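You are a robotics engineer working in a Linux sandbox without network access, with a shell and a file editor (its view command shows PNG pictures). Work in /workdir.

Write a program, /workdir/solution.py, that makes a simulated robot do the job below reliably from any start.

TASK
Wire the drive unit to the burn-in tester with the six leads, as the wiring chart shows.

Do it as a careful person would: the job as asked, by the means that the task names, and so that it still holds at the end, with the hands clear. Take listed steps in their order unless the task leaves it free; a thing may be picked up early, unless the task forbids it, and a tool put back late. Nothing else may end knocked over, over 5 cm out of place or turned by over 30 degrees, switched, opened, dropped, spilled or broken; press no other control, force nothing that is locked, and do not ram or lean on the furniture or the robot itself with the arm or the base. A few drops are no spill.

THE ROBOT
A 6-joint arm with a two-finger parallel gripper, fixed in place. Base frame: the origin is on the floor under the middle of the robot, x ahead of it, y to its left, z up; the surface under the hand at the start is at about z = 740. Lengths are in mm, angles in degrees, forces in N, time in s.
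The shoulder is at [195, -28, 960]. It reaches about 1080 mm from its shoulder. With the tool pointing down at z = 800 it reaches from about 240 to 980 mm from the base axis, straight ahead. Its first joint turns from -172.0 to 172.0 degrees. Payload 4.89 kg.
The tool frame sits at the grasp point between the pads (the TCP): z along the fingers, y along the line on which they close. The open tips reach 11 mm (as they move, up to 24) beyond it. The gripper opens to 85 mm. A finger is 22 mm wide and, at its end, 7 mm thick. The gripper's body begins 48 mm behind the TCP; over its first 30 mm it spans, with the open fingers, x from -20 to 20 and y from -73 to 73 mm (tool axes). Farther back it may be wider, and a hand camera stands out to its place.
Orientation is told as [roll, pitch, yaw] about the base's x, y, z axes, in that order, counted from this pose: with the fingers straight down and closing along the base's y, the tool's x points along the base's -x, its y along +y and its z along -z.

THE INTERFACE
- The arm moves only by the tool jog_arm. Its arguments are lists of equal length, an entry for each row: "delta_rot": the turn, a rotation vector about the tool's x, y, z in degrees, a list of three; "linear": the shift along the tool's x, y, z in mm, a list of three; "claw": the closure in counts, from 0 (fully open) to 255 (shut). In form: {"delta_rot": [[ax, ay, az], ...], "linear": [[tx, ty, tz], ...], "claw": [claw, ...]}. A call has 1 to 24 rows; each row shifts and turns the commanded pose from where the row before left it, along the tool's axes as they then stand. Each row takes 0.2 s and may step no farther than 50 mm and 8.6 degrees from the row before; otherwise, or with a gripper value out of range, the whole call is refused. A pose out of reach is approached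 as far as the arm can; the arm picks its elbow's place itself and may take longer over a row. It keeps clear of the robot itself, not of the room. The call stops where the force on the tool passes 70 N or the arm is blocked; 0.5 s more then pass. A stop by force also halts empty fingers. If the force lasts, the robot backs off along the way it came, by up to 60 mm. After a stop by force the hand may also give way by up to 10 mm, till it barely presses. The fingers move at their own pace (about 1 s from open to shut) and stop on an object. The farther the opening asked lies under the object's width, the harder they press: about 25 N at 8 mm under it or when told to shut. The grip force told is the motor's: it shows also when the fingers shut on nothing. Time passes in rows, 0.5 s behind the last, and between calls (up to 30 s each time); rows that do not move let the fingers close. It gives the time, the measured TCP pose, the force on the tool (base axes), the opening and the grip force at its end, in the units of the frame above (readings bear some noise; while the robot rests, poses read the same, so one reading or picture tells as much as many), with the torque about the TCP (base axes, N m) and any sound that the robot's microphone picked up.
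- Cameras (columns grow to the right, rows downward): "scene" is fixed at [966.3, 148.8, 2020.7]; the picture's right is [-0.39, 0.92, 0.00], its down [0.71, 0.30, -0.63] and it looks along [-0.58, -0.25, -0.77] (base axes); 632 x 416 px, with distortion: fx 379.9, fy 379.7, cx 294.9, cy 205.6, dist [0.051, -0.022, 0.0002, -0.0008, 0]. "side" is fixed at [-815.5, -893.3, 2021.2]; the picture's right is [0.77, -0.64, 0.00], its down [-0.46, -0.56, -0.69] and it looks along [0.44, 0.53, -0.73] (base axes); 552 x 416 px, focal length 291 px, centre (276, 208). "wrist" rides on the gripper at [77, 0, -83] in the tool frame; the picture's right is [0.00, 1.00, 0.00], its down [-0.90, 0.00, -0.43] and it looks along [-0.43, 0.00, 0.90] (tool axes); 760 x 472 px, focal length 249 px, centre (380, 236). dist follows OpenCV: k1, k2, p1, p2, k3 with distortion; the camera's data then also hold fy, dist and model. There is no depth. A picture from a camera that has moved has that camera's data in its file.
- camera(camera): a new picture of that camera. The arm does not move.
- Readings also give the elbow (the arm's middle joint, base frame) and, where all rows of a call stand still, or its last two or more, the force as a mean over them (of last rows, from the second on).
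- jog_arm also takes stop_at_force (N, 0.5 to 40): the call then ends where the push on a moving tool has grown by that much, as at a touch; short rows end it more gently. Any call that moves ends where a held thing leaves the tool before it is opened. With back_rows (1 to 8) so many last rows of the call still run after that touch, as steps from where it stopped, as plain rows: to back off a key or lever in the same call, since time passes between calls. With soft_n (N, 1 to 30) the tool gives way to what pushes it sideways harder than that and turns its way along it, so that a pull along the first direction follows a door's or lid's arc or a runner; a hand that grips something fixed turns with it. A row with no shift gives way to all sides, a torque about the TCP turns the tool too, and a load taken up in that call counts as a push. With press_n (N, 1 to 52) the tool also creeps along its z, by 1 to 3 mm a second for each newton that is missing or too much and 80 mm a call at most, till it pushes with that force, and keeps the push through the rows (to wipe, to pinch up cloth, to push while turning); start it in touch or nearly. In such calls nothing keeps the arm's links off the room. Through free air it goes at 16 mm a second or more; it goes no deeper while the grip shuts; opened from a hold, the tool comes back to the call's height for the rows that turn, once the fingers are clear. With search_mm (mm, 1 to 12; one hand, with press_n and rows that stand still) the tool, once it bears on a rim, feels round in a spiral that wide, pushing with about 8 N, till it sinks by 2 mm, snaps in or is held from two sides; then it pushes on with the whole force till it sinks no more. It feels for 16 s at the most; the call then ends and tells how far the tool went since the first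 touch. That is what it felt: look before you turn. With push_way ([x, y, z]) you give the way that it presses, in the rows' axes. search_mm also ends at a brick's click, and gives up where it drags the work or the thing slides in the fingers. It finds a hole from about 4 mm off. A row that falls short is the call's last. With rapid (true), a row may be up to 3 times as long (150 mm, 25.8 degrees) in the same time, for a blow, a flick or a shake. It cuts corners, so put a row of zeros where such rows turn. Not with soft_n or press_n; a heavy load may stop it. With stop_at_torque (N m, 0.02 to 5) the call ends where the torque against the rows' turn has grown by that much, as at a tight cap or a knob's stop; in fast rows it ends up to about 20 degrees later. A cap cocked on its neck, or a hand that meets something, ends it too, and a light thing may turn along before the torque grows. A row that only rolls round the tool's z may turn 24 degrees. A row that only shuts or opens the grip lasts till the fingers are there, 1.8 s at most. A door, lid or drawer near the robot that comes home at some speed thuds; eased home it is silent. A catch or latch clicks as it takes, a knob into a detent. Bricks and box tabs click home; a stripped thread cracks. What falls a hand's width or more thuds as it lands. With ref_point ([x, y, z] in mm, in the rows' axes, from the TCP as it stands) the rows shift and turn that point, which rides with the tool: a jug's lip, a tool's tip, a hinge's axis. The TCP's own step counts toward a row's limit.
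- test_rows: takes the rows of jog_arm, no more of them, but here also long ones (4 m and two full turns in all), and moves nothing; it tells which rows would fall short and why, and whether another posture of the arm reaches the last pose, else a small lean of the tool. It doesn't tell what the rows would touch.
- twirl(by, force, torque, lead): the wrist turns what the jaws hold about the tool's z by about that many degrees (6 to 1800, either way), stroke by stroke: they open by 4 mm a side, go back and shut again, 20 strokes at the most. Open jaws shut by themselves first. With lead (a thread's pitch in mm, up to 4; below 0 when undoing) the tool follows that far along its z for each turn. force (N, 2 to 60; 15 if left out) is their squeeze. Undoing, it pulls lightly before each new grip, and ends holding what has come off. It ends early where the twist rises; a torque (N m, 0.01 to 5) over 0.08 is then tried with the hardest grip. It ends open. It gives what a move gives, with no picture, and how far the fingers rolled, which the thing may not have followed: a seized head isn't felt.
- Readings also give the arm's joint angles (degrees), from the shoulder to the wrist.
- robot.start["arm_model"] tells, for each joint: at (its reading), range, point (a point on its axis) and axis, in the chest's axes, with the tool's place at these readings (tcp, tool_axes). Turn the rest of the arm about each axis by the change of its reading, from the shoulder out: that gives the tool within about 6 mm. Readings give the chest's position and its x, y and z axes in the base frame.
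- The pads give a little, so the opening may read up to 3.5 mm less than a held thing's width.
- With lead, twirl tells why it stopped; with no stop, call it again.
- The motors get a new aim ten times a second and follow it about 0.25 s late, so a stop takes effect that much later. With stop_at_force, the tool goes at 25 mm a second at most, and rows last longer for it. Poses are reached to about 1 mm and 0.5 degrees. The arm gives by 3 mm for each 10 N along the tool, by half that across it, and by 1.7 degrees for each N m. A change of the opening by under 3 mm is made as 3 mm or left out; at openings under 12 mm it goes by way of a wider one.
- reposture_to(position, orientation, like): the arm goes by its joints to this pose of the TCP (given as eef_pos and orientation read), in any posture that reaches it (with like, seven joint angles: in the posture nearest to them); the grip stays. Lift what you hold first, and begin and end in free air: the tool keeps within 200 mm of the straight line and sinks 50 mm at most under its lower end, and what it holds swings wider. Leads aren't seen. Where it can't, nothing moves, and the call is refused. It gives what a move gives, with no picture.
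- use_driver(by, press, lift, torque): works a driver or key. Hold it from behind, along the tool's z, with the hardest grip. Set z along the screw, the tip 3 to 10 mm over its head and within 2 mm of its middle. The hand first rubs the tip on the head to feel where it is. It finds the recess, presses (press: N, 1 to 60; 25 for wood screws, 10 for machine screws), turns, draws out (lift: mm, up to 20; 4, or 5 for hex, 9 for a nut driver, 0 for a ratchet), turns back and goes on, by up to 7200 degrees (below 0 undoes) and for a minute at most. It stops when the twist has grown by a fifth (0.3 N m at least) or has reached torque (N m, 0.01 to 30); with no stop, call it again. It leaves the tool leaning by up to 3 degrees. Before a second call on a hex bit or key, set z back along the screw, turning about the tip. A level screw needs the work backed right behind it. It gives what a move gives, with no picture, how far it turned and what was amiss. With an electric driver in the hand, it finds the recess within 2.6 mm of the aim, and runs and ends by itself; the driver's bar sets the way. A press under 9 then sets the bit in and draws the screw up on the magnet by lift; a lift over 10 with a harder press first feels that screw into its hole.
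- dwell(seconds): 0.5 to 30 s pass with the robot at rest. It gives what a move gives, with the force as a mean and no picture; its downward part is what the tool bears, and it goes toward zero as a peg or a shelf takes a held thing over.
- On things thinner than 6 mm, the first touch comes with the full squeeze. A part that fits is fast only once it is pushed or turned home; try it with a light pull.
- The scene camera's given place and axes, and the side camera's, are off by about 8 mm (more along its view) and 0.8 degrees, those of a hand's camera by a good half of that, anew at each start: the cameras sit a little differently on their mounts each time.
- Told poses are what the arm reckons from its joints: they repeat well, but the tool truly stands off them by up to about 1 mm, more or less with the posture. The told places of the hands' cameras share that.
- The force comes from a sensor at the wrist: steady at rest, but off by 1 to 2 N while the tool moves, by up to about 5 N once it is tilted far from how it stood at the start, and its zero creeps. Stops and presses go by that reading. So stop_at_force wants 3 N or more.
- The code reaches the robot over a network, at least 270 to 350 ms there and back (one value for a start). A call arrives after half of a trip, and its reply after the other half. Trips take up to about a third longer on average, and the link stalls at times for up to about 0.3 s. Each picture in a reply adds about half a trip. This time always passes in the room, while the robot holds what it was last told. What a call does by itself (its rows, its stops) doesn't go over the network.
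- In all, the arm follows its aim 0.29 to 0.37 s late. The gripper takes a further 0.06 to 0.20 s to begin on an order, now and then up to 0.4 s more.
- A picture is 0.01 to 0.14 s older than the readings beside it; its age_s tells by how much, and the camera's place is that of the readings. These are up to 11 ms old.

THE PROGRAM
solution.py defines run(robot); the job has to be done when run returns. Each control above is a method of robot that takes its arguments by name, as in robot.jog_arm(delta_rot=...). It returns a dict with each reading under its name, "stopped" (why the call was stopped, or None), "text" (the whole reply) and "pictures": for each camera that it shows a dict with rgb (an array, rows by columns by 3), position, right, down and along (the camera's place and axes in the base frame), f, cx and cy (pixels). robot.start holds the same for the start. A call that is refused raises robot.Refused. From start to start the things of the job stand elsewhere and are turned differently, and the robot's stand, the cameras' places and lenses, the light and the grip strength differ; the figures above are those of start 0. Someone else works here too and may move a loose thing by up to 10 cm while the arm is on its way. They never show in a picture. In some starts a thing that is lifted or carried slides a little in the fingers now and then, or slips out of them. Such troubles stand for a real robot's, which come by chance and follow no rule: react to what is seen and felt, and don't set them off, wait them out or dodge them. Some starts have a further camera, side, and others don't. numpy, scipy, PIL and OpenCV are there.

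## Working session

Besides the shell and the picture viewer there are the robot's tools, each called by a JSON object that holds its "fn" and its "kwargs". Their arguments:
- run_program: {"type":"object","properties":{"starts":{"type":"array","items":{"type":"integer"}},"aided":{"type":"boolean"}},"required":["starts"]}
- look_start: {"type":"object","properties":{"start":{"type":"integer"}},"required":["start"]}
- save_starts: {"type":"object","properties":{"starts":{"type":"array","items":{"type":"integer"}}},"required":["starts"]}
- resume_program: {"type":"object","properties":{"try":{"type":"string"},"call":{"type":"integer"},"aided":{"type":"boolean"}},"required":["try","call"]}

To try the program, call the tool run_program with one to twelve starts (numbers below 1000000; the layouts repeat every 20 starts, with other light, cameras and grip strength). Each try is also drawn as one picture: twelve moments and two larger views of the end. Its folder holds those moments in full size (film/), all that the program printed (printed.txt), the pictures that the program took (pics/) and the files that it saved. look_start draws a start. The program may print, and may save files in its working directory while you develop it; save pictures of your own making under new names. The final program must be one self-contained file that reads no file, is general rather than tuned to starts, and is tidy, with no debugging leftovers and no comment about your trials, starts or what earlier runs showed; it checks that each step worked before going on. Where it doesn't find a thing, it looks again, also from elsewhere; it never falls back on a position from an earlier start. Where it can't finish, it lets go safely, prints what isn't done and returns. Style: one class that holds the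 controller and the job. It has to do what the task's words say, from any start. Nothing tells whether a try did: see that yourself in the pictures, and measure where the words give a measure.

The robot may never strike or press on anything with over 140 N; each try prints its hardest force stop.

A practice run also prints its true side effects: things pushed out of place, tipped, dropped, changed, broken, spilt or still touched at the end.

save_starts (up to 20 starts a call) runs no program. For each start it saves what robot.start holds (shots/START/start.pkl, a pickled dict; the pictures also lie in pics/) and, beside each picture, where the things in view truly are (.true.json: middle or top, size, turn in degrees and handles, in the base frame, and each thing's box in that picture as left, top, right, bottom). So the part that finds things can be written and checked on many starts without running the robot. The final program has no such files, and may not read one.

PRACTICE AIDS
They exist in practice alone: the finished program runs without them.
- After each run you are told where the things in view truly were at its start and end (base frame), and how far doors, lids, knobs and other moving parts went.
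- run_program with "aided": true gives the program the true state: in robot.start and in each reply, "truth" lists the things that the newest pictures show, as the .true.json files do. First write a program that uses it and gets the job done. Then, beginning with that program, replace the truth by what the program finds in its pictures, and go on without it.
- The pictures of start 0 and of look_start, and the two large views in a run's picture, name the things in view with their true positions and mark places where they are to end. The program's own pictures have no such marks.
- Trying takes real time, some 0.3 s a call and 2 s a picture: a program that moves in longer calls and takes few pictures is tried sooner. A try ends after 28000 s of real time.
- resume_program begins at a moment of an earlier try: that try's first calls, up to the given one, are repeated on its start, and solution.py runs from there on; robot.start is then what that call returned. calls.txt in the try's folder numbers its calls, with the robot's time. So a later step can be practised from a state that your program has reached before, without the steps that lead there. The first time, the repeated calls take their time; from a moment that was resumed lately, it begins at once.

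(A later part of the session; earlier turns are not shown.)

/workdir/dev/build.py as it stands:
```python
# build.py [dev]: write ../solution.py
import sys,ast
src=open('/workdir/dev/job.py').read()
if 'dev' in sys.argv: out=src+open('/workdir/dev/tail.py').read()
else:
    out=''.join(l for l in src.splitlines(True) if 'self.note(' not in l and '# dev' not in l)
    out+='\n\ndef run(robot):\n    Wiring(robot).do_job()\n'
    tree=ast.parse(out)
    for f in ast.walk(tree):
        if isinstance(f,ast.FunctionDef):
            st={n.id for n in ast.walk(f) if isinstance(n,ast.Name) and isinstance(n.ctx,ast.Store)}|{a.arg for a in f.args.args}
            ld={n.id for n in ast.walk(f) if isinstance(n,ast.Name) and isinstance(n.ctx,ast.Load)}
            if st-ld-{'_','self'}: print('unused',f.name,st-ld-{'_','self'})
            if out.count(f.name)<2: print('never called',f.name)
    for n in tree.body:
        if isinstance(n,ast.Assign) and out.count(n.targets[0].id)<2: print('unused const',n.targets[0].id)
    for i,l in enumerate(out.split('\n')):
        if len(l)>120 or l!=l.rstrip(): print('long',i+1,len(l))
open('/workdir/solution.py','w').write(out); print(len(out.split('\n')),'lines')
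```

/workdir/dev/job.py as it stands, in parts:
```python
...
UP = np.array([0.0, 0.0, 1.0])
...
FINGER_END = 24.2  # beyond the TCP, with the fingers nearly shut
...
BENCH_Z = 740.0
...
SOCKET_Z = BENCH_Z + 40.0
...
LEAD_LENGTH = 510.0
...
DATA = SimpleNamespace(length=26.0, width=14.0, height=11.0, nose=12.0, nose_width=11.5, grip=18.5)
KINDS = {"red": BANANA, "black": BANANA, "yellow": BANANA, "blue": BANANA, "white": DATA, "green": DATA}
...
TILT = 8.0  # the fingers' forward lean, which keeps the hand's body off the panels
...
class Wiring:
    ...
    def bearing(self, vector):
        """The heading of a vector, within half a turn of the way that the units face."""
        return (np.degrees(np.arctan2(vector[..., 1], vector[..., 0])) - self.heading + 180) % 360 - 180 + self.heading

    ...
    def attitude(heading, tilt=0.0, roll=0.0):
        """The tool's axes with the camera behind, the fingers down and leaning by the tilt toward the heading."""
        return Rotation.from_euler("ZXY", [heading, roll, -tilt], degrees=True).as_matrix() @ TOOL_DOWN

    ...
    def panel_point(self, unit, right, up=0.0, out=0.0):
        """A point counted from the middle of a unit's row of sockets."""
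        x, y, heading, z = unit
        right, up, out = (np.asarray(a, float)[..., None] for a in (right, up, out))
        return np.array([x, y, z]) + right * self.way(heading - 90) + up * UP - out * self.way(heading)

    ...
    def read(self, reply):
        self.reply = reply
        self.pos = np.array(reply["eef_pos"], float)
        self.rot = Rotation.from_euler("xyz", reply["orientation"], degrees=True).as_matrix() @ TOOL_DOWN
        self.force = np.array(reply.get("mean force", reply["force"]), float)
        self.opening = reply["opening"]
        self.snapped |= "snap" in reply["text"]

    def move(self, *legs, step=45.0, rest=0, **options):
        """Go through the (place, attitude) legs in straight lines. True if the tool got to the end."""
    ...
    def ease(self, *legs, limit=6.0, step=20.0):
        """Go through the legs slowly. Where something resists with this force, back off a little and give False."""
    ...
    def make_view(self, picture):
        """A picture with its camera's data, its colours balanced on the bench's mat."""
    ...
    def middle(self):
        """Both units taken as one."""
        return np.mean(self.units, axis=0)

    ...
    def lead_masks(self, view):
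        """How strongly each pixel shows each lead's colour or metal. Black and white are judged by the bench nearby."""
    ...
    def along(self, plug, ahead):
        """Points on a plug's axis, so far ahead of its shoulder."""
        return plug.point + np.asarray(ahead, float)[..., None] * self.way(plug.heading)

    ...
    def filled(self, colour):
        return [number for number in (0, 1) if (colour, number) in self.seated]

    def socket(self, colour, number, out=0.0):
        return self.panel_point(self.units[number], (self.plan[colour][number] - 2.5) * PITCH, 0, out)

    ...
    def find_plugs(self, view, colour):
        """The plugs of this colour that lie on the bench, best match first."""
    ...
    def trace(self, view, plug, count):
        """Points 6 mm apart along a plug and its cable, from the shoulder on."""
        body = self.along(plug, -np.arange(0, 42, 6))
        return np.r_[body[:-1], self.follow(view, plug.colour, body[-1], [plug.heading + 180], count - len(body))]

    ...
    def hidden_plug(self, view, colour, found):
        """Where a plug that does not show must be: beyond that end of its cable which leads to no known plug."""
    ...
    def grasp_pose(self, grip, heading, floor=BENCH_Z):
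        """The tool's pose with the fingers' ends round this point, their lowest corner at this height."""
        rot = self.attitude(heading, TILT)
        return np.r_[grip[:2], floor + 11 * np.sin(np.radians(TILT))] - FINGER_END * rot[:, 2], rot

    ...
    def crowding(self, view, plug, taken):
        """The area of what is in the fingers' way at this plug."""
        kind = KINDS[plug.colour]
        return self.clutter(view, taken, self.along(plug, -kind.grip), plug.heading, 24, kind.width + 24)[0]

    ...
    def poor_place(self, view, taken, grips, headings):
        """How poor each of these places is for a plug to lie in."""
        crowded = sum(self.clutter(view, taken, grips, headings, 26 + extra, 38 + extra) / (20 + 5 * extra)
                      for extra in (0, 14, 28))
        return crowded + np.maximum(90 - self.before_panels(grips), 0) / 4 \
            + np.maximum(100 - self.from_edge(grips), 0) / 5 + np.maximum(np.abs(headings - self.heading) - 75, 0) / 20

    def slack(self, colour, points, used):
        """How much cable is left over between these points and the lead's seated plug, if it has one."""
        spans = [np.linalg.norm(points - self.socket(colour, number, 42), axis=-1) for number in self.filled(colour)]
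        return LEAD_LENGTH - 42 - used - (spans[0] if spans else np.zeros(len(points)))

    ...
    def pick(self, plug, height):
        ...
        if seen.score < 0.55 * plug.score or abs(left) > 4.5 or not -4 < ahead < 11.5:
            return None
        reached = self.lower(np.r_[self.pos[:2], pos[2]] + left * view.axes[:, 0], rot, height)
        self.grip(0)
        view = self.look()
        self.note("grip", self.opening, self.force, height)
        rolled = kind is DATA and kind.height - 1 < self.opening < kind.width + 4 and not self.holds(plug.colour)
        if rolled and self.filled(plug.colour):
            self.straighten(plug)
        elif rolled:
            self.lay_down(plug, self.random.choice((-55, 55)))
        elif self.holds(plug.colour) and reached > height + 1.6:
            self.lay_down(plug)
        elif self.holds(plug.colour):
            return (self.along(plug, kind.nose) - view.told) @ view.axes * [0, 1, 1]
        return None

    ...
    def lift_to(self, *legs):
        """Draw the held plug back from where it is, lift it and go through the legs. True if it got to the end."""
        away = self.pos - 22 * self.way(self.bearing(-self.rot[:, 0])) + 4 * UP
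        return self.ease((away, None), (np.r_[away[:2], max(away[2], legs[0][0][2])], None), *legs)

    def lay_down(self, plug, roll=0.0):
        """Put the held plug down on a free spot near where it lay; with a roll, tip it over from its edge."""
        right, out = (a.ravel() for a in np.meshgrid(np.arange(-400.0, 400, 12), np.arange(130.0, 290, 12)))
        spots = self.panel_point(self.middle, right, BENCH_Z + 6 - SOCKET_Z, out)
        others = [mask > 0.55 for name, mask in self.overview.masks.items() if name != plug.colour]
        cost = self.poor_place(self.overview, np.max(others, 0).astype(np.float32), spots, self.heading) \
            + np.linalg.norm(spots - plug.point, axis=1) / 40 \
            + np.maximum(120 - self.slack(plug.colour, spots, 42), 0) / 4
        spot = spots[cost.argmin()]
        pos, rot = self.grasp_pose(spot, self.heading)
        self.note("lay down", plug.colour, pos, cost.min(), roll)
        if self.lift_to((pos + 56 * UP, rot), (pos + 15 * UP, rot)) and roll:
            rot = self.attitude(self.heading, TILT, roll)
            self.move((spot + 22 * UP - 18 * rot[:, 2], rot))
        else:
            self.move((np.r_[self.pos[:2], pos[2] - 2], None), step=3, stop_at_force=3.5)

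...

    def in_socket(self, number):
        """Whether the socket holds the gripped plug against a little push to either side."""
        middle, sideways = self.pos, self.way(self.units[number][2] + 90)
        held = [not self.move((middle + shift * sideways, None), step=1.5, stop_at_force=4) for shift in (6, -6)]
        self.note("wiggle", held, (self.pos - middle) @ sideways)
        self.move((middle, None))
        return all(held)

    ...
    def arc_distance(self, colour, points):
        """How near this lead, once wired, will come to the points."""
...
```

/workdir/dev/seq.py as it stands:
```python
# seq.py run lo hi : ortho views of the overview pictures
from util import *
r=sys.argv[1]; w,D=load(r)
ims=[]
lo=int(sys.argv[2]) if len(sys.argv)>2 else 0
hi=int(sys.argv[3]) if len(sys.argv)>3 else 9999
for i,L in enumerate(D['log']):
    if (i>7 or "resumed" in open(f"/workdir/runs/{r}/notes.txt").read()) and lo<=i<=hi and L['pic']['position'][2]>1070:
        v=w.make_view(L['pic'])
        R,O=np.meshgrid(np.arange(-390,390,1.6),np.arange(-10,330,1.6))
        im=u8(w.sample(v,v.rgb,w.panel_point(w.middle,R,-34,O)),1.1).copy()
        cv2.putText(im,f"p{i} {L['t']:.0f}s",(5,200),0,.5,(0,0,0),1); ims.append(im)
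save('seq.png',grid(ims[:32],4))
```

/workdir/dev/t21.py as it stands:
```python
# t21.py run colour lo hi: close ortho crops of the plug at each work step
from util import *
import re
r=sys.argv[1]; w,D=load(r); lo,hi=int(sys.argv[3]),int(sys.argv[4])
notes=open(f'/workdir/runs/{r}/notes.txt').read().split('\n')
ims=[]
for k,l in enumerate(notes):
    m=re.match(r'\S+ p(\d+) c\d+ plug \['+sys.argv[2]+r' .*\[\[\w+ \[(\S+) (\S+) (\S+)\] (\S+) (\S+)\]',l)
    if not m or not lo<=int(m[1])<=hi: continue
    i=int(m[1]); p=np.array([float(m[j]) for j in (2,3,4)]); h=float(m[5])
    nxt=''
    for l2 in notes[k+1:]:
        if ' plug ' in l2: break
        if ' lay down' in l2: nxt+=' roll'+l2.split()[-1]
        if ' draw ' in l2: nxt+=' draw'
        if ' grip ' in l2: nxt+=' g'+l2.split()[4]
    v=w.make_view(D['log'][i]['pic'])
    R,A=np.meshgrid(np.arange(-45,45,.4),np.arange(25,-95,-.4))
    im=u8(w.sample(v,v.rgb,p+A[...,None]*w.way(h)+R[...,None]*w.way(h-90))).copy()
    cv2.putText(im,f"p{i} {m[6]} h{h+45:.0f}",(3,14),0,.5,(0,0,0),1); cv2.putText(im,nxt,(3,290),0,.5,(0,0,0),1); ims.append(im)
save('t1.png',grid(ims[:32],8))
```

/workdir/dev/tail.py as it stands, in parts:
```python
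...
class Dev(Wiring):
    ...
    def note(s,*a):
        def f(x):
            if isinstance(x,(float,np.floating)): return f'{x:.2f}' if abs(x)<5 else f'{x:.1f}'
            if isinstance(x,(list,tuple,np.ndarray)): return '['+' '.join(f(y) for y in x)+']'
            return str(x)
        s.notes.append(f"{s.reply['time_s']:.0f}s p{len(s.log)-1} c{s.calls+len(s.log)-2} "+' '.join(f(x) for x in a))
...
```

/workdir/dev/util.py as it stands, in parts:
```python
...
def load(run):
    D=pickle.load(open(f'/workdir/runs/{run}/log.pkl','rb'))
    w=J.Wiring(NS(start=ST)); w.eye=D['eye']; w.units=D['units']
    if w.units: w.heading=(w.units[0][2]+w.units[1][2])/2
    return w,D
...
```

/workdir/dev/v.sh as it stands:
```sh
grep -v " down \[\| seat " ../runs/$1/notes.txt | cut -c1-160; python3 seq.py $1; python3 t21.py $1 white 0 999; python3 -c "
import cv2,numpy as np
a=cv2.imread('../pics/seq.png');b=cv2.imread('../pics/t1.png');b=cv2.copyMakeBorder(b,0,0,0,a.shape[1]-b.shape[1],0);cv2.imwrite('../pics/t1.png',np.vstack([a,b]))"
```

```bash
cd /workdir/dev; sh v.sh 035_start909
```

```text
1488s p-1 c-1 resumed
1494s p1 c3 plug [white [191.5 -594.7 745.5] -166.0 0.65] 1 [[white [193.7 -593.4 745.5] -167.0 0.90]]
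1506s p1 c7 grip 14.0
1506s p1 c7 lay down 90/0
1530s p1 c13 pulled 455.5 [2.70 0.10 -0.70]
1576s p3 c27 home white 0 2.50 5.9 False 14.0
1594s p6 c38 plug [white [187.4 -598.7 745.5] -169.0 0.62] 1 [[white [190.4 -596.2 745.5] -170.0 0.89]]
1606s p6 c42 grip 14.0
1606s p6 c42 lay down 90/0
1630s p6 c48 pulled 454.7 [1.70 0.40 -0.60]
1676s p8 c62 home white 0 2.00 7.1 False 14.0
1694s p11 c73 plug [white [178.4 -585.3 745.5] -171.0 0.70] 1 [[white [181.0 -582.8 745.5] -173.0 0.90]]
1706s p11 c77 grip 14.0
1706s p11 c77 lay down 90/70
1752s p11 c86 pulled 439.8 [-0.90 -1.40 -2.00]
1795s p15 c100 plug [white [185.5 -592.6 745.5] -172.0 0.71] 1 [[white [188.6 -590.4 745.5] -172.0 0.90]]
1807s p15 c104 grip 14.0
1807s p15 c104 lay down 90/70
1837s p15 c110 snag None [15.0 -1.18 0.60] [-2.50 -1.60 -1.70]
1855s p15 c114 pulled 428.1 [-2.10 -1.50 -1.60]
1898s p19 c128 plug [white [186.3 -589.7 745.5] -165.0 0.54] 1 [[white [188.1 -587.6 745.5] -166.0 0.90]]
1910s p19 c132 grip 14.0
1910s p19 c132 lay down 90/70
1940s p19 c138 snag None [15.2 -1.58 1.10] [-2.80 -1.50 -1.90]
1957s p19 c142 pulled 428.5 [-2.70 -1.00 -1.70]
2000s p23 c156 plug [white [185.3 -589.1 745.5] -166.0 0.74] 1 [[white [187.6 -586.8 745.5] -167.0 0.90]]
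2012s p23 c160 grip 14.0
2012s p23 c160 lay down 90/70
2042s p23 c166 snag None [14.9 -1.68 1.40] [-2.40 -1.00 -1.60]
2059s p23 c170 pulled 429.1 [-2.50 -0.90 -1.70]
2102s p27 c184 plug [white [184.4 -589.6 745.5] -164.0 0.72] 1 [[white [186.7 -587.5 745.5] -165.0 0.90]]
```

View /workdir/pics/t1.png

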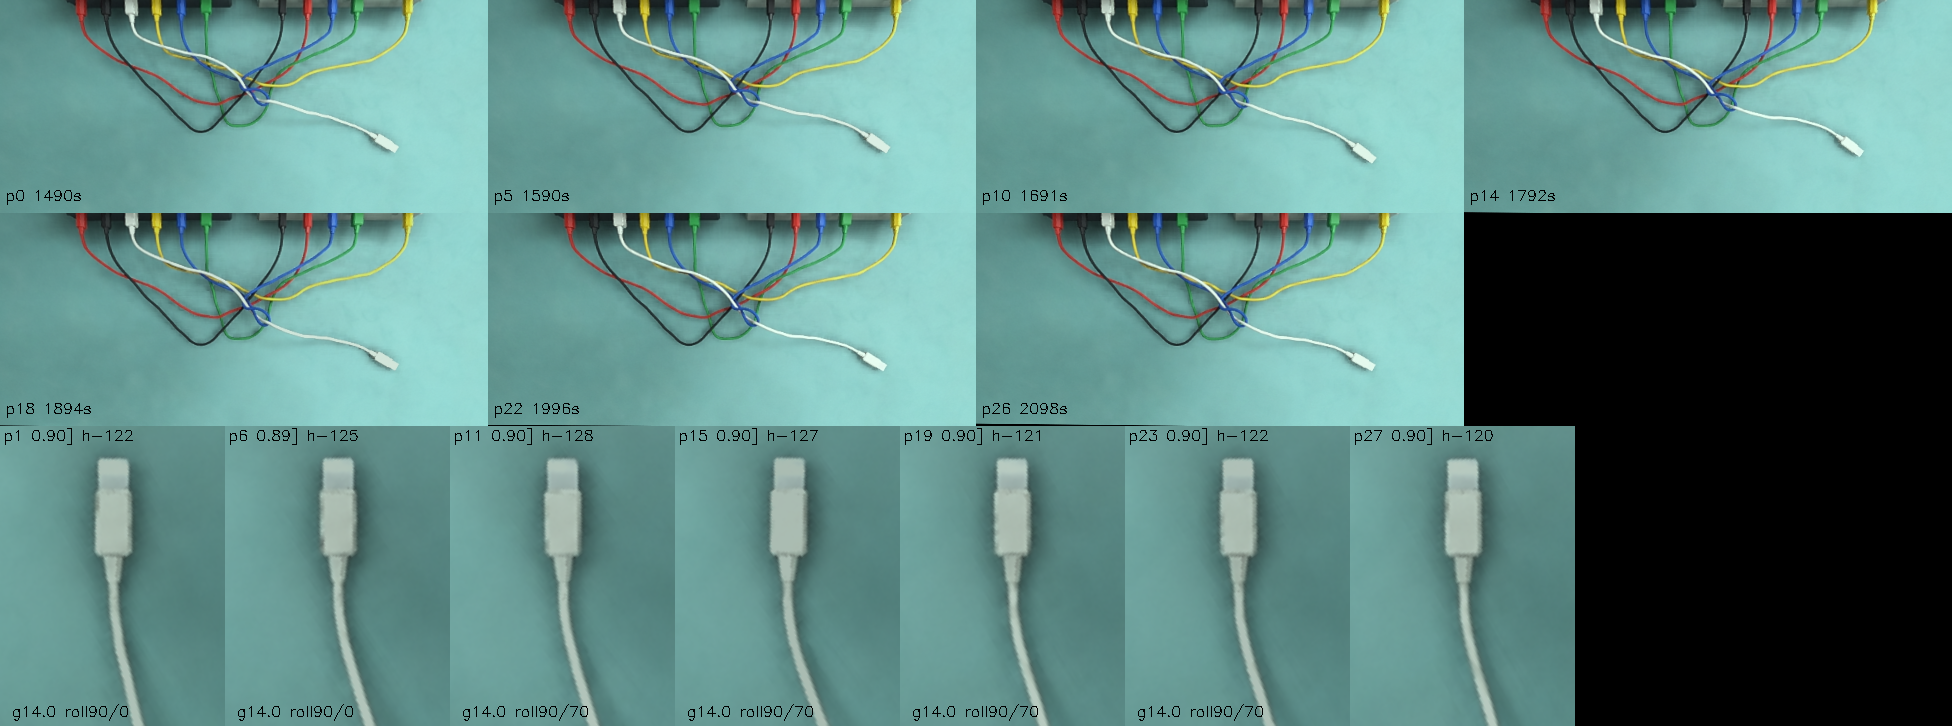

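```bash
cd /workdir/dev; cp job.py job_035.py; python3 - <<'E'
s=open('job.py').read()
a=s.index("    def lay_down(self, plug, roll=0.0):")
b=s.index("    def in_socket(self, number):")
new='''    def put_down(self, roll):
        """Lower the held plug to the bench. With a roll, keep it just above, leaning so as to tip over when let go."""
        if roll:
            body, rot = self.pos + 18 * self.rot[:, 2], self.attitude(self.bearing(-self.rot[:, 0]), TILT, roll)
            self.move((np.r_[body[:2], BENCH_Z + 28] - 18 * rot[:, 2], rot))
        else:
            self.move((np.r_[self.pos[:2], BENCH_Z + FINGER_END - 1], None), step=3, stop_at_force=3.5)

    def lay_down(self, plug, roll=0.0):
        """Put the held plug down on a free spot near where it lay."""
        right, out = (a.ravel() for a in np.meshgrid(np.arange(-400.0, 400, 12), np.arange(130.0, 290, 12)))
        spots = self.panel_point(self.middle, right, BENCH_Z + 6 - SOCKET_Z, out)
        others = [mask > 0.55 for name, mask in self.overview.masks.items() if name != plug.colour]
        cost = self.poor_place(self.overview, np.max(others, 0).astype(np.float32), spots, self.heading) \\
            + np.linalg.norm(spots - plug.point, axis=1) / 40 \\
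            + np.maximum(120 - self.slack(plug.colour, spots, 42), 0) / 4
        pos, rot = self.grasp_pose(spots[cost.argmin()], self.heading)
        self.note("lay down", plug.colour, pos, cost.min(), roll)
        arrived = self.lift_to((pos + 56 * UP, rot), (pos + 15 * UP, rot))
        self.put_down(roll if arrived else 0.0)

    def straighten(self, plug, roll):
        """Pull the held plug's cable gently taut, so that its twist runs out, and put the plug down."""
        number = self.filled(plug.colour)[0]
        heading = self.heading + self.random.uniform(110, 120) * (2 * number - 1)
        way, facing_units = self.way(heading), self.attitude(self.heading, TILT)
        pos, rot = self.grasp_pose(self.socket(plug.colour, number, 42) + (LEAD_LENGTH - 45) * way, heading)
        self.note("straighten", plug.colour, heading, roll)
        arrived = self.lift_to((pos - 170 * way + 56 * UP, facing_units), (pos - 90 * way + 40 * UP, rot))
        if arrived:
            self.ease((pos + 35 * UP, rot), limit=4.5, step=1.5)
        self.put_down(roll if arrived else 0.0)
        self.misses[plug.colour] = 0

'''
s=s[:a]+new+s[b:]
s=s.replace("""            self.straighten(plug)
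""","""            self.straighten(plug, self.random.choice((-55, 0, 55)))
""")
open('job.py','w').write(s)
E
python3 - <<'E'
import numpy as np
print(740+11*np.sin(np.radians(8))+24.2*np.cos(np.radians(8))-2, 740+24.2-1)
E
cat t23.py; cat tail.py | head -70; ls ../runs | tr '\n' ' '
```

```text
763.4953913741067 763.2
import glob,os,re,collections,sys
rows=[]
for d in sorted(glob.glob('/workdir/runs/0*')):
    n=int(os.path.basename(d)[:3])
    if n<int(sys.argv[1]) or n==25 or not os.path.exists(d+'/notes.txt'): continue
    steps=collections.OrderedDict(); col=None; odd=[]
    for l in open(d+'/notes.txt'):
        t=l.split()
        if len(t)<5: continue
        if t[3]=='plug': col=t[4][1:]; steps[col]=steps.get(col,0)+1
        if t[3]=='grip' and col in('white','green') and abs(float(t[4])-14)>.4: odd.append(col[0]+t[4])
    s=int(d.split('start')[1])
    rows.append((s%20,os.path.basename(d),sum(steps.values()),' '.join(f'{k[:3]}{v}' for k,v in steps.items()),' '.join(odd[:8])))
for r in sorted(rows): print(*r)


import pickle, traceback
class Dev(Wiring):
    def __init__(s,r):
        s.log=[]; s.notes=[]; s.calls=0; super().__init__(r)
    def read(s,reply):
        s.calls+=1; super().read(reply)
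    last_truth=None
    def look(s):
        r=s.robot.camera(camera='wrist'); s.last_truth=r.get('truth'); return s.make_view(r['pictures']['wrist'])
    def make_view(s,pic):
        s.log.append(dict(pic=pic,p=s.pos,R=s.rot,opening=s.opening,truth=s.last_truth,seated=set(s.seated),t=s.reply['time_s'],call=s.calls+len(s.log))); return super().make_view(pic)
    def note(s,*a):
        def f(x):
            if isinstance(x,(float,np.floating)): return f'{x:.2f}' if abs(x)<5 else f'{x:.1f}'
            if isinstance(x,(list,tuple,np.ndarray)): return '['+' '.join(f(y) for y in x)+']'
            return str(x)
        s.notes.append(f"{s.reply['time_s']:.0f}s p{len(s.log)-1} c{s.calls+len(s.log)-2} "+' '.join(f(x) for x in a))
def run(robot):
    w=Dev(robot)
    try:
        if w.face_bench() and w.survey() and w.read_chart():
            w.note(w.eye,w.plan); w.wire()
        w.finish()
        print(len(w.seated),'seated')
    except Exception: traceback.print_exc()
    finally:
        open('notes.txt','w').write('\n'.join(w.notes)+'\n')
        pickle.dump(dict(log=w.log,eye=w.eye,units=w.units,plan=w.plan),open('log.pkl','wb'))
002_start3 003_start3 004_start3 005_start3 006_start3 007_start0 007_start1 007_start10 007_start11 007_start12 007_start15 007_start17 007_start2 007_start4 007_start6 007_start7 007_start8 008_start12 009_start1 009_start12 009_start2 009_start7 010_start0 010_start1 010_start12 010_start8 011_start4 012_start105 012_start109 012_start113 012_start114 013_start4 014_start116 014_start118 015_start102 015_start111 015_start112 015_start115 015_start117 015_start119 015_start136 015_start138 016_start202 016_start205 016_start209 016_start211 016_start213 016_start214 016_start215 016_start217 017_start300 017_start301 017_start303 017_start304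 017_start306 017_start307 017_start308 017_start310 018_start302 018_start309 018_start312 018_start316 018_start318 018_start319 018_start322 018_start323 018_start326 018_start331 022_start916 022_start932 022_start936 023_start932 023_start946 024_start909 024_start932 025_start909 026_start909 027_start909 028_start909 029_start909 030_start909 031_start909 032_start909 033_start909 034_start909 035_start909 
```

```bash
cd /workdir/dev; cat > t25.py <<'E'
from util import *
import os,re,itertools
from scipy.spatial.distance import cdist
from multiprocessing import Pool
def one(d):
    run=os.path.basename(d)
    lines=[l for l in open(d+'/notes.txt') if ' order ' in l]
    if not lines: return None
    w,D=load(run); w.plan=D['plan']; w.edge=float(w.middle[:2]@w.way(w.heading)[:2]-352); w.note=lambda *a:None
    p=int(lines[0].split()[1][1:]); view=w.make_view(D['log'][p]['pic']); view.masks=w.lead_masks(view)
    plugs={}
    for c in w.plan:
        f=w.find_plugs(view,c)
        if len(f)<2: f+=filter(None,[w.hidden_plug(view,c,f)])
        plugs[c]=f
    if any(len(p)!=2 for p in plugs.values()): return (int(run.split('start')[1])%20,run,'incomplete')
    self=w
    cables = {colour: np.concatenate([self.trace(view, plug, 44) for plug in plugs[colour]]) for colour in plugs}
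    covers, crowds, crosses, tangled = {}, {}, {}, {}
    for a, b in itertools.product(self.plan, plugs):
        crosses[a, b] = self.arc_distance(a, cables[b]) < 15
        tangled[a, b] = cdist(cables[a], cables[b]).min() < 5
        distances = np.array([self.arc_distance(a, self.along(plug, [-19])) for plug in plugs[b]])
        covers[a, b] = np.exp(-(distances / 30) ** 2)
        crowds[a, b] = np.array([min(self.crowding(view, plug, view.masks[a]) / 60, 1) for plug in plugs[b]])
    def trouble(order,k):
        total = 0.0
        for i, b in enumerate(order):
            earlier, later = list(order[:i]), order[i + 1:]
            hindrance = np.zeros(2) + sum(covers[a, b] for a in earlier) + sum(crowds[a, b] for a in later)
            dragged = any(tangled[a, b] for a in earlier)
            depth = dragged + sum(dragged or crosses[a, b] for a in earlier)
            total += np.sum(hindrance ** 0.8) + 0.15 * depth ** 2 - 0.02 * i * (self.plan[b][1] - self.plan[b][0]) + k*dragged*(J.KINDS[b] is J.DATA)
        return total
    out=[]
    ab={'red':'R','black':'K','white':'w','green':'g','yellow':'Y','blue':'B'}
    for k in (0,1,2,4):
        o=min(itertools.permutations(plugs),key=lambda o:trouble(o,k)); out.append(''.join(ab[c] for c in o)+f' {trouble(o,0):.1f}')
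    t=' '.join(ab[a]+ab[b] for a,b in itertools.combinations(plugs,2) if tangled[a,b])
    return (int(run.split('start')[1])%20,run,*out,'|',t)
ds=[d for d in sorted(glob.glob('/workdir/runs/0*')) if 15<=int(os.path.basename(d)[:3])<=24 and os.path.exists(d+'/notes.txt')]
with Pool(4) as P:
    for r in sorted(filter(None,P.map(one,ds))): print(*r)
E
python3 t25.py; python3 t23.py 15 | awk '$2<"025"'
```

```text
0 017_start300 RgBYKw 7.8 RgBYKw 7.8 RgBYKw 7.8 RgBYKw 7.8 | 
1 017_start301 RgKBYw 6.4 RgKBYw 6.4 RgKBYw 6.4 RgKBYw 6.4 | 
2 016_start202 RgYKBw 8.4 RgYKBw 8.4 RgYKBw 8.4 RgYKBw 8.4 | RY Yg
2 018_start302 RgYKBw 8.0 RgYKBw 8.0 RgYKBw 8.0 RgYKBw 8.0 | RY Yg
2 018_start322 RgYKBw 7.8 RgYKBw 7.8 RgYKBw 7.8 RgYKBw 7.8 | RY Yg
3 017_start303 RgBYKw 7.2 RgBYKw 7.2 RgBYKw 7.2 RgBYKw 7.2 | RB
3 018_start323 RgBYKw 6.8 RgBYKw 6.8 RgBYKw 6.8 RgBYKw 6.8 | RB
4 017_start304 gYKRBw 4.2 gYKRBw 4.2 gYKRBw 4.2 gYKRBw 4.2 | 
5 016_start205 gKRBwY 13.3 gKRBwY 13.3 gKRBwY 13.3 gKRYwB 16.5 | YK Bw
6 017_start306 RgYKBw 4.4 RgYKBw 4.4 RgYKBw 4.4 RgYKBw 4.4 | 
6 018_start326 RgYKBw 3.9 RgYKBw 3.9 RgYKBw 3.9 RgYKBw 3.9 | 
6 023_start946 RgYKBw 4.0 RgYKBw 4.0 RgYKBw 4.0 RgYKBw 4.0 | 
7 017_start307 RBgYKw 6.4 RBgYKw 6.4 RBgYKw 6.4 RBgYKw 6.4 | RB
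8 017_start308 incomplete
9 016_start209 gYKRBw 10.8 gYKRwB 10.9 gYKRwB 10.9 gYKRwB 10.9 | Yg Bw
9 018_start309 RgYKBw 10.7 RgYKwB 10.8 RgYKwB 10.8 RgYKwB 10.8 | Yg Bw
9 024_start909 RgYKBw 10.4 RgYKwB 10.5 RgYKwB 10.5 RgYKwB 10.5 | Yg Bw
10 017_start310 gRBwYK 12.2 gRwBYK 12.7 gRwBYK 12.7 gRwBYK 12.7 | Rg Bw
11 016_start211 RgYKBw 7.3 RgYKBw 7.3 gYRKBw 8.3 gYRKBw 8.3 | RY Rg Yg
11 018_start331 RgYKBw 7.5 gYRKBw 8.4 gYRKBw 8.4 gYRKBw 8.4 | RY Rg Yg
12 018_start312 gRKBwY 8.6 gRKwBY 8.7 gRKwBY 8.7 gRKwBY 8.7 | Rg Bw
12 024_start932 gRBwYK 8.1 gRwBYK 8.2 gRwBYK 8.2 gRwBYK 8.2 | Rg Bw
13 016_start213 gRBwYK 9.7 gRwBYK 10.3 gRwBYK 10.3 gRwBYK 10.3 | Bw
14 016_start214 gYKBwR 13.5 gYKBwR 13.5 gYKBwR 13.5 gYKBwR 13.5 | RB Rw YK
15 016_start215 gYKBRw 8.8 gYKBRw 8.8 gYKBRw 8.8 gYKBRw 8.8 | YK
16 018_start316 gRKBwY 8.4 gRKwBY 8.5 gRKwBY 8.5 gRKwBY 8.5 | Bw
16 022_start916 gRKBwY 8.5 gRKwBY 8.6 gRKwBY 8.6 gRKwBY 8.6 | Bw
16 022_start936 RKgBwY 8.5 RKgwBY 8.5 RKgwBY 8.5 RKgwBY 8.5 | Bw
17 016_start217 gYRKBw 6.2 gYRKBw 6.2 gYRKBw 6.2 gYRKBw 6.2 | RY Rg Yg
18 018_start318 KRgBwY 7.2 KgRBwY 7.9 KgRBwY 7.9 KgRBwY 7.9 | Rg
19 018_start319 gYRKBw 3.5 gYRKBw 3.5 gYRKBw 3.5 gYRKBw 3.5 | Yg
0 017_start300 19 red3 gre4 bla2 blu2 yel5 whi3 
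1 017_start301 16 red2 gre3 bla2 blu4 yel2 whi3 
2 015_start102 29 bla2 red7 blu2 gre3 whi2 yel13 
2 016_start202 73 red2 bla3 gre5 blu9 yel52 whi2 
2 018_start302 31 red2 bla4 gre3 blu3 yel17 whi2 
2 018_start322 18 red2 bla4 blu2 gre3 yel5 whi2 
3 017_start303 25 red3 gre2 blu4 yel9 bla4 whi3 
3 018_start323 19 red3 gre2 blu3 yel4 bla4 whi3 
4 017_start304 13 gre2 yel2 bla2 red3 blu2 whi2 
5 016_start205 21 gre2 bla2 red3 blu5 whi4 yel5 
6 017_start306 26 red2 gre3 yel9 bla2 whi6 blu4 
6 018_start326 16 red2 gre3 yel5 bla2 blu2 whi2 
6 023_start946 16 red3 gre3 yel4 bla2 blu2 whi2 
7 017_start307 18 red3 blu3 gre4 yel4 bla2 whi2 
8 017_start308 16 bla2 red2 gre4 yel4 blu2 whi2 
9 016_start209 19 gre2 yel6 bla2 red2 blu2 whi5 w16.0 w16.5
9 018_start309 32 red2 gre3 yel6 bla3 blu3 whi15 w16.7 w16.7 w16.7 w16.7 w16.7 w11.2 w11.2 w15.1
9 024_start909 100 red2 gre3 yel10 bla4 blu3 whi78 w17.6 w17.6 w17.6 w10.8 w11.1 w11.1 w11.1 w11.1
10 017_start310 13 gre2 red2 blu2 yel2 bla3 whi2 
11 015_start111 25 red4 gre3 bla2 blu12 yel2 whi2 
11 016_start211 14 red2 gre2 blu4 yel2 bla2 whi2 
11 018_start331 13 red2 gre2 blu3 yel2 bla2 whi2 
12 015_start112 16 gre2 yel2 bla2 red4 blu4 whi2 
12 018_start312 16 gre2 red2 bla2 blu3 whi2 yel5 
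12 022_start932 0  
12 023_start932 0  
12 024_start932 24 gre2 red2 blu3 yel7 bla2 whi8 
13 016_start213 20 gre2 red3 blu3 yel2 whi8 bla2 w14.4
14 016_start214 21 gre2 blu7 yel3 whi2 red3 bla4 
15 015_start115 32 gre2 bla2 red2 yel20 blu4 whi2 
15 016_start215 17 gre2 yel3 bla3 blu3 red4 whi2 
16 015_start136 20 bla2 gre3 red4 blu5 whi2 yel4 
16 018_start316 22 gre2 red3 bla2 blu4 whi4 yel7 
16 022_start916 22 gre2 red3 bla2 blu5 whi4 yel6 
16 022_start936 19 red3 bla2 gre2 blu4 whi2 yel6 
17 015_start117 44 gre2 blu2 yel3 bla2 whi12 red23 
17 016_start217 25 gre2 yel3 blu4 red12 bla2 whi2 
18 015_start138 17 bla2 red3 blu2 gre4 whi2 yel4 
18 018_start318 22 bla2 red6 gre3 blu3 whi2 yel6 
19 015_start119 16 gre2 yel2 red5 bla3 blu2 whi2 
19 018_start319 16 gre2 yel2 red4 bla3 blu3 whi2 
```

```bash
cd /workdir/dev; python3 - <<'E'
s=open('job.py').read()
old="""                total += np.sum(hindrance ** 0.8) + 0.15 * depth ** 2 - 0.02 * i * (self.plan[b][1] - self.plan[b][0])
"""
new="""                total += np.sum(hindrance ** 0.8) + 0.15 * depth ** 2 - 0.02 * i * (self.plan[b][1] - self.plan[b][0])
                total += 0.7 * (dragged and KINDS[b] is DATA)  # wound round a wired lead, a flat plug may not lie flat
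"""
assert old in s
s=s.replace(old,new)
open('job.py','w').write(s)
E
python3 build.py; cp ../solution.py final_036.py; python3 build.py dev
```

```text
never called __init__
1143 lines
1193 lines
```

{"fn": "run_program", "kwargs": {"starts": [29,49,69,32,33,36,30,89]}}

```text
start 29: the program ran to its end; ended at 2880 s after 1355 calls; force stops 1, the hardest at 70 N; side effects: tl blue lead drive is still touched; picture: runs/036_start29/film.png
truly, at the start (base frame, mm): red test lead middle [315.0, -382.0, 742.0]; red test plug middle [421.0, -473.0, 746.0], turned -140.0 degrees; red test plug middle [388.0, -501.0, 746.0], turned -140.0 degrees; black test lead middle [580.0, -266.0, 742.0]; black test plug middle [692.0, -348.0, 746.0], turned -135.0 degrees; black test plug middle [661.0, -379.0, 746.0], turned -135.0 degrees; white test lead middle [157.0, -528.0, 744.0]; white test plug middle [226.0, -656.0, 745.0], turned -157.0 degrees; white test plug middle [174.0, -659.0, 745.0], turned -156.0 degrees; yellow test lead middle [445.0, -339.0, 744.0]; yellow test plug middle [561.0, -413.0, 746.0], turned -133.0 degrees; yellow test plug middle [530.0, -452.0, 746.0], turned -139.0 degrees; blue test lead middle [178.0, -513.0, 744.0]; blue test plug middle [311.0, -569.0, 746.0], turned -117.0 degrees; blue test plug middle [284.0, -594.0, 746.0], turned -119.0 degrees; green test lead middle [474.0, -384.0, 744.0]
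truly, at the end (base frame, mm): red test lead middle [485.0, -467.0, 759.0]; red test plug middle [678.0, -417.0, 780.0], turned -135.0 degrees; red test plug middle [448.0, -647.0, 780.0], turned -135.0 degrees; black test lead middle [479.0, -448.0, 758.0]; black test plug middle [653.0, -442.0, 780.0], turned -135.0 degrees; black test plug middle [473.0, -621.0, 780.0], turned -135.0 degrees; white test lead middle [432.0, -544.0, 770.0]; white test plug middle [626.0, -467.0, 780.0], turned -133.0 degrees; white test plug middle [370.0, -723.0, 780.0], turned -135.0 degrees; yellow test lead middle [425.0, -578.0, 771.0]; yellow test plug middle [346.0, -749.0, 780.0], turned 45.0 degrees; yellow test plug middle [602.0, -493.0, 780.0], turned -134.0 degrees; blue test lead middle [426.0, -532.0, 786.0]; blue test plug middle [576.0, -518.0, 780.0], turned 46.0 degrees; blue test plug middle [371.0, -621.0, 803.0], turned -151.0 degrees; green test lead middle [413.0, -531.0, 757.0]
Traceback (most recent call last):
  File "solution.py", line 1186, in run
    w.note(w.eye,w.plan); w.wire()
                          ~~~~~~^^
  File "solution.py", line 1127, in wire
    smooth = self.work_on(plug, number)
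  File "solution.py", line 1090, in work_on
    home = self.plug_in(view, plug, taken, number)
  File "solution.py", line 899, in plug_in
    if arrived and self.ease((front - 3 * inward + 18 * UP, rot), (front, rot), limit=8 + self.setbacks[colour]):
                   ~~~~~~~~~^^^^^^^^^^^^^^^^^^^^^^^^^^^^^^^^^^^^^^^^^^^^^^^^^^^^^^^^^^^^^^^^^^^^^^^^^^^^^^^^^^^^
  File "solution.py", line 146, in ease
    if not self.move(leg, step=step, stop_at_force=limit):
           ~~~~~~~~~^^^^^^^^^^^^^^^^^^^^^^^^^^^^^^^^^^^^^
  File "solution.py", line 135, in move
    self.read(self.robot.jog_arm(linear=[r[0] for r in batch], delta_rot=[r[1] for r in batch],
              ~~~~~~~~~~~~~~~~~~^^^^^^^^^^^^^^^^^^^^^^^^^^^^^^^^^^^^^^^^^^^^^^^^^^^^^^^^^^^^^^^
Refused: 44 is not a number from 0.5 to 40

start 49: the program ran to its end; ended at 1026 s after 466 calls; force stops 0; side effects: none; picture: runs/036_start49/film.png
truly, at the start (base frame, mm): red test lead middle [315.0, -382.0, 742.0]; red test plug middle [421.0, -473.0, 746.0], turned -140.0 degrees; red test plug middle [387.0, -502.0, 746.0], turned -140.0 degrees; black test lead middle [580.0, -266.0, 742.0]; black test plug middle [692.0, -349.0, 746.0], turned -135.0 degrees; black test plug middle [661.0, -380.0, 746.0], turned -135.0 degrees; white test lead middle [157.0, -528.0, 744.0]; white test plug middle [226.0, -656.0, 745.0], turned -157.0 degrees; white test plug middle [174.0, -659.0, 745.0], turned -156.0 degrees; yellow test lead middle [445.0, -339.0, 744.0]; yellow test plug middle [561.0, -413.0, 746.0], turned -133.0 degrees; yellow test plug middle [530.0, -452.0, 746.0], turned -139.0 degrees; blue test lead middle [178.0, -513.0, 744.0]; blue test plug middle [311.0, -569.0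, 746.0], turned -117.0 degrees; blue test plug middle [284.0, -594.0, 746.0], turned -119.0 degrees; green test lead middle [474.0, -384.0, 744.0]
truly, at the end (base frame, mm): red test lead middle [481.0, -474.0, 758.0]; red test plug middle [678.0, -417.0, 780.0], turned -135.0 degrees; red test plug middle [447.0, -647.0, 780.0], turned -135.0 degrees; black test lead middle [479.0, -447.0, 761.0]; black test plug middle [653.0, -442.0, 780.0], turned -135.0 degrees; black test plug middle [473.0, -622.0, 780.0], turned -135.0 degrees; white test lead middle [443.0, -541.0, 767.0]; white test plug middle [626.0, -467.0, 780.0], turned -132.0 degrees; white test plug middle [370.0, -722.0, 780.0], turned -135.0 degrees; yellow test lead middle [424.0, -565.0, 765.0]; yellow test plug middle [602.0, -493.0, 780.0], turned -134.0 degrees; yellow test plug middle [345.0, -749.0, 780.0], turned -135.0 degrees; blue test lead middle [453.0, -543.0, 783.0]; blue test plug middle [422.0, -672.0, 780.0], turned 44.0 degrees; blue test plug middle [576.0, -519.0, 780.0], turned 46.0 degrees; green test lead middle [414.0, -529.0, 755.0]
All six leads are wired as the chart shows.
12 seated

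start 69: the program ran to its end; ended at 1797 s after 834 calls; force stops 0; side effects: none; picture: runs/036_start69/film.png
truly, at the start (base frame, mm): red test lead middle [315.0, -382.0, 742.0]; red test plug middle [421.0, -473.0, 746.0], turned -140.0 degrees; red test plug middle [388.0, -501.0, 746.0], turned -140.0 degrees; black test lead middle [580.0, -266.0, 742.0]; black test plug middle [692.0, -348.0, 746.0], turned -135.0 degrees; black test plug middle [661.0, -379.0, 746.0], turned -135.0 degrees; white test lead middle [157.0, -528.0, 744.0]; white test plug middle [226.0, -656.0, 745.0], turned -157.0 degrees; white test plug middle [174.0, -659.0, 745.0], turned -156.0 degrees; yellow test lead middle [445.0, -339.0, 744.0]; yellow test plug middle [561.0, -413.0, 746.0], turned -133.0 degrees; yellow test plug middle [530.0, -452.0, 746.0], turned -139.0 degrees; blue test lead middle [178.0, -513.0, 744.0]; blue test plug middle [311.0, -569.0, 746.0], turned -117.0 degrees; blue test plug middle [284.0, -594.0, 746.0], turned -119.0 degrees; green test lead middle [474.0, -384.0, 744.0]
truly, at the end (base frame, mm): red test lead middle [485.0, -463.0, 761.0]; red test plug middle [678.0, -416.0, 780.0], turned -135.0 degrees; red test plug middle [448.0, -647.0, 780.0], turned -135.0 degrees; black test lead middle [483.0, -449.0, 757.0]; black test plug middle [653.0, -442.0, 780.0], turned -135.0 degrees; black test plug middle [473.0, -621.0, 780.0], turned -135.0 degrees; white test lead middle [464.0, -540.0, 779.0]; white test plug middle [626.0, -467.0, 780.0], turned 45.0 degrees; white test plug middle [371.0, -722.0, 780.0], turned -137.0 degrees; yellow test lead middle [415.0, -563.0, 763.0]; yellow test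 plug middle [346.0, -749.0, 780.0], turned -135.0 degrees; yellow test plug middle [601.0, -492.0, 780.0], turned -134.0 degrees; blue test lead middle [472.0, -559.0, 783.0]; blue test plug middle [575.0, -519.0, 780.0], turned -132.0 degrees; blue test plug middle [422.0, -672.0, 780.0], turned -136.0 degrees; green test lead middle [414.0, -538.0, 758.0]
All six leads are wired as the chart shows.
12 seated

start 32: the program ran to its end; ended at 1240 s after 576 calls; force stops 0; side effects: none; picture: runs/036_start32/film.png
truly, at the start (base frame, mm): red test lead middle [286.0, -366.0, 744.0]; red test plug middle [337.0, -504.0, 746.0], turned -172.0 degrees; red test plug middle [275.0, -500.0, 746.0], turned -168.0 degrees; black test lead middle [475.0, -150.0, 742.0]; black test plug middle [557.0, -264.0, 746.0], turned -153.0 degrees; black test plug middle [518.0, -283.0, 746.0], turned -153.0 degrees; white test lead middle [106.0, -579.0, 743.0]; white test plug middle [165.0, -705.0, 745.0], turned -163.0 degrees; white test plug middle [122.0, -715.0, 745.0], turned -164.0 degrees; yellow test lead middle [386.0, -237.0, 742.0]; yellow test plug middle [484.0, -336.0, 746.0], turned -144.0 degrees; yellow test plug middle [449.0, -362.0, 746.0], turned -144.0 degrees; blue test lead middle [62.0, -500.0, 743.0]; green test lead middle [243.0, -364.0, 743.0]; green test plug middle [377.0, -396.0, 746.0], turned -109.0 degrees; green test plug middle [358.0, -442.0, 746.0], turned -121.0 degrees
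truly, at the end (base frame, mm): red test lead middle [382.0, -426.0, 759.0]; red test plug middle [571.0, -381.0, 780.0], turned -134.0 degrees; red test plug middle [341.0, -611.0, 780.0], turned -135.0 degrees; black test lead middle [368.0, -416.0, 759.0]; black test plug middle [546.0, -407.0, 780.0], turned -135.0 degrees; black test plug middle [367.0, -586.0, 780.0], turned -135.0 degrees; white test lead middle [329.0, -497.0, 766.0]; white test plug middle [520.0, -432.0, 780.0], turned -135.0 degrees; white test plug middle [264.0, -687.0, 780.0], turned -135.0 degrees; yellow test lead middle [301.0, -522.0, 768.0]; yellow test plug middle [495.0, -458.0, 780.0], turned -135.0 degrees; yellow test plug middle [240.0, -713.0, 780.0], turned -135.0 degrees; blue test lead middle [320.0, -517.0, 771.0]; blue test plug middle [316.0, -637.0, 780.0], turned -135.0 degrees; blue test plug middle [470.0, -483.0, 780.0], turned -135.0 degrees; green test lead middle [287.0, -497.0, 756.0]
All six leads are wired as the chart shows.
12 seated

start 33: the program ran to its end; ended at 820 s after 376 calls; force stops 0; side effects: none; picture: runs/036_start33/film.png
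truly, at the start (base frame, mm): red test lead middle [333.0, -384.0, 742.0]; red test plug middle [436.0, -479.0, 746.0], turned -142.0 degrees; red test plug middle [401.0, -506.0, 746.0], turned -142.0 degrees; black test lead middle [660.0, -161.0, 742.0]; black test plug middle [776.0, -238.0, 746.0], turned -133.0 degrees; black test plug middle [746.0, -270.0, 746.0], turned -133.0 degrees; white test lead middle [176.0, -448.0, 745.0]; white test plug middle [239.0, -570.0, 746.0], turned -157.0 degrees; white test plug middle [198.0, -585.0, 746.0], turned -167.0 degrees; yellow test lead middle [535.0, -239.0, 742.0]; yellow test plug middle [640.0, -331.0, 746.0], turned -140.0 degrees; yellow test plug middle [606.0, -359.0, 746.0], turned -140.0 degrees; blue test lead middle [234.0, -496.0, 743.0]; blue test plug middle [352.0, -572.0, 746.0], turned -134.0 degrees; blue test plug middle [322.0, -604.0, 746.0], turned -131.0 degrees; green test lead middle [410.0, -304.0, 742.0]
truly, at the end (base frame, mm): red test lead middle [490.0, -388.0, 761.0]; red test plug middle [678.0, -346.0, 780.0], turned -135.0 degrees; red test plug middle [448.0, -576.0, 780.0], turned -135.0 degrees; black test lead middle [477.0, -381.0, 761.0]; black test plug middle [653.0, -371.0, 780.0], turned -135.0 degrees; black test plug middle [473.0, -551.0, 780.0], turned -135.0 degrees; white test lead middle [438.0, -460.0, 769.0]; white test plug middle [627.0, -396.0, 780.0], turned -135.0 degrees; white test plug middle [370.0, -652.0, 780.0], turned -135.0 degrees; yellow test lead middle [410.0, -486.0, 763.0]; yellow test plug middle [602.0, -422.0, 780.0], turned -135.0 degrees; yellow test plug middle [346.0, -678.0, 780.0], turned -135.0 degrees; blue test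 lead middle [406.0, -453.0, 761.0]; blue test plug middle [576.0, -448.0, 780.0], turned -135.0 degrees; blue test plug middle [422.0, -602.0, 780.0], turned -135.0 degrees; green test lead middle [392.0, -458.0, 754.0]
All six leads are wired as the chart shows.
12 seated

start 36: the program ran to its end; ended at 841 s after 376 calls; force stops 0; side effects: none; picture: runs/036_start36/film.png
truly, at the start (base frame, mm): red test lead middle [250.0, -444.0, 742.0]; red test plug middle [389.0, -464.0, 746.0], turned -107.0 degrees; red test plug middle [376.0, -506.0, 746.0], turned -107.0 degrees; black test lead middle [595.0, -196.0, 742.0]; black test plug middle [685.0, -303.0, 746.0], turned -131.0 degrees; white test lead middle [191.0, -589.0, 743.0]; white test plug middle [303.0, -669.0, 745.0], turned -134.0 degrees; white test plug middle [273.0, -701.0, 745.0], turned -135.0 degrees; yellow test lead middle [505.0, -262.0, 742.0]; yellow test plug middle [632.0, -319.0, 746.0], turned -123.0 degrees; yellow test plug middle [608.0, -356.0, 746.0], turned -123.0 degrees; blue test lead middle [134.0, -490.0, 743.0]; blue test plug middle [276.0, -516.0, 746.0], turned -108.0 degrees; blue test plug middle [255.0, -544.0, 746.0], turned -101.0 degrees; green test lead middle [342.0, -404.0, 742.0]; green test plug middle [473.0, -450.0, 745.0], turned -118.0 degrees
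truly, at the end (base frame, mm): red test lead middle [449.0, -431.0, 760.0]; red test plug middle [643.0, -381.0, 780.0], turned -134.0 degrees; red test plug middle [412.0, -612.0, 780.0], turned -135.0 degrees; black test lead middle [436.0, -423.0, 759.0]; black test plug middle [617.0, -407.0, 780.0], turned -135.0 degrees; black test plug middle [438.0, -586.0, 780.0], turned -135.0 degrees; white test lead middle [402.0, -498.0, 768.0]; white test plug middle [591.0, -431.0, 780.0], turned -135.0 degrees; white test plug middle [335.0, -687.0, 780.0], turned -135.0 degrees; yellow test lead middle [372.0, -520.0, 770.0]; yellow test plug middle [566.0, -457.0, 780.0], turned -135.0 degrees; yellow test plug middle [310.0, -713.0, 780.0], turned -135.0 degrees; blue test lead middle [374.0, -472.0, 760.0]; blue test plug middle [541.0, -483.0, 780.0], turned -135.0 degrees; blue test plug middle [387.0, -637.0, 780.0], turned -135.0 degrees; green test lead middle [379.0, -496.0, 759.0]
All six leads are wired as the chart shows.
12 seated

start 30: the program ran to its end; ended at 1022 s after 457 calls; force stops 0; side effects: none; picture: runs/036_start30/film.png
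truly, at the start (base frame, mm): red test lead middle [276.0, -302.0, 743.0]; red test plug middle [384.0, -390.0, 746.0], turned -138.0 degrees; red test plug middle [353.0, -418.0, 746.0], turned -137.0 degrees; black test lead middle [595.0, -154.0, 742.0]; black test plug middle [666.0, -274.0, 746.0], turned -158.0 degrees; black test plug middle [625.0, -290.0, 746.0], turned -158.0 degrees; white test lead middle [70.0, -554.0, 744.0]; white test plug middle [182.0, -642.0, 745.0], turned -132.0 degrees; white test plug middle [150.0, -662.0, 745.0], turned -135.0 degrees; yellow test lead middle [483.0, -224.0, 742.0]; yellow test plug middle [534.0, -354.0, 746.0], turned -168.0 degrees; yellow test plug middle [491.0, -363.0, 746.0], turned -168.0 degrees; blue test lead middle [133.0, -549.0, 742.0]; blue test plug middle [270.0, -563.0, 746.0], turned -109.0 degrees; blue test plug middle [261.0, -604.0, 746.0], turned -108.0 degrees; green test lead middle [310.0, -408.0, 742.0]
truly, at the end (base frame, mm): red test lead middle [418.0, -388.0, 762.0]; red test plug middle [607.0, -346.0, 780.0], turned -134.0 degrees; red test plug middle [377.0, -576.0, 780.0], turned -135.0 degrees; black test lead middle [407.0, -376.0, 765.0]; black test plug middle [582.0, -371.0, 780.0], turned -135.0 degrees; black test plug middle [402.0, -551.0, 780.0], turned -135.0 degrees; white test lead middle [366.0, -463.0, 765.0]; white test plug middle [556.0, -396.0, 780.0], turned -135.0 degrees; white test plug middle [300.0, -652.0, 780.0], turned -135.0 degrees; yellow test lead middle [339.0, -489.0, 770.0]; yellow test plug middle [531.0, -422.0, 780.0], turned -135.0 degrees; yellow test plug middle [275.0, -678.0, 780.0], turned -135.0 degrees; blue test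 lead middle [334.0, -442.0, 758.0]; blue test plug middle [505.0, -447.0, 780.0], turned -134.0 degrees; blue test plug middle [351.0, -602.0, 780.0], turned -135.0 degrees; green test lead middle [315.0, -463.0, 755.0]
All six leads are wired as the chart shows.
12 seated

start 89: the program ran to its end; ended at 1268 s after 601 calls; force stops 0; side effects: none; picture: runs/036_start89/film.png
truly, at the start (base frame, mm): red test lead middle [315.0, -382.0, 742.0]; red test plug middle [421.0, -473.0, 746.0], turned -140.0 degrees; red test plug middle [387.0, -502.0, 746.0], turned -140.0 degrees; black test lead middle [580.0, -266.0, 742.0]; black test plug middle [692.0, -349.0, 746.0], turned -135.0 degrees; black test plug middle [661.0, -380.0, 746.0], turned -135.0 degrees; white test lead middle [157.0, -528.0, 744.0]; white test plug middle [226.0, -656.0, 745.0], turned -157.0 degrees; white test plug middle [174.0, -659.0, 745.0], turned -156.0 degrees; yellow test lead middle [445.0, -339.0, 744.0]; yellow test plug middle [561.0, -413.0, 746.0], turned -133.0 degrees; yellow test plug middle [530.0, -452.0, 746.0], turned -139.0 degrees; blue test lead middle [178.0, -513.0, 744.0]; blue test plug middle [311.0, -569.0, 746.0], turned -117.0 degrees; blue test plug middle [284.0, -594.0, 746.0], turned -119.0 degrees; green test lead middle [474.0, -384.0, 744.0]
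truly, at the end (base frame, mm): red test lead middle [484.0, -464.0, 763.0]; red test plug middle [678.0, -417.0, 780.0], turned -134.0 degrees; red test plug middle [447.0, -647.0, 780.0], turned -135.0 degrees; black test lead middle [484.0, -445.0, 757.0]; black test plug middle [653.0, -442.0, 780.0], turned -135.0 degrees; black test plug middle [473.0, -622.0, 780.0], turned -135.0 degrees; white test lead middle [439.0, -535.0, 767.0]; white test plug middle [626.0, -467.0, 780.0], turned -134.0 degrees; white test plug middle [370.0, -723.0, 780.0], turned -135.0 degrees; yellow test lead middle [425.0, -571.0, 767.0]; yellow test plug middle [601.0, -493.0, 780.0], turned 46.0 degrees; yellow test plug middle [346.0, -749.0, 780.0], turned 45.0 degrees; blue test lead middle [476.0, -516.0, 780.0]; blue test plug middle [576.0, -518.0, 780.0], turned 45.0 degrees; blue test plug middle [422.0, -672.0, 780.0], turned 44.0 degrees; green test lead middle [391.0, -529.0, 759.0]
All six leads are wired as the chart shows.
12 seated
```

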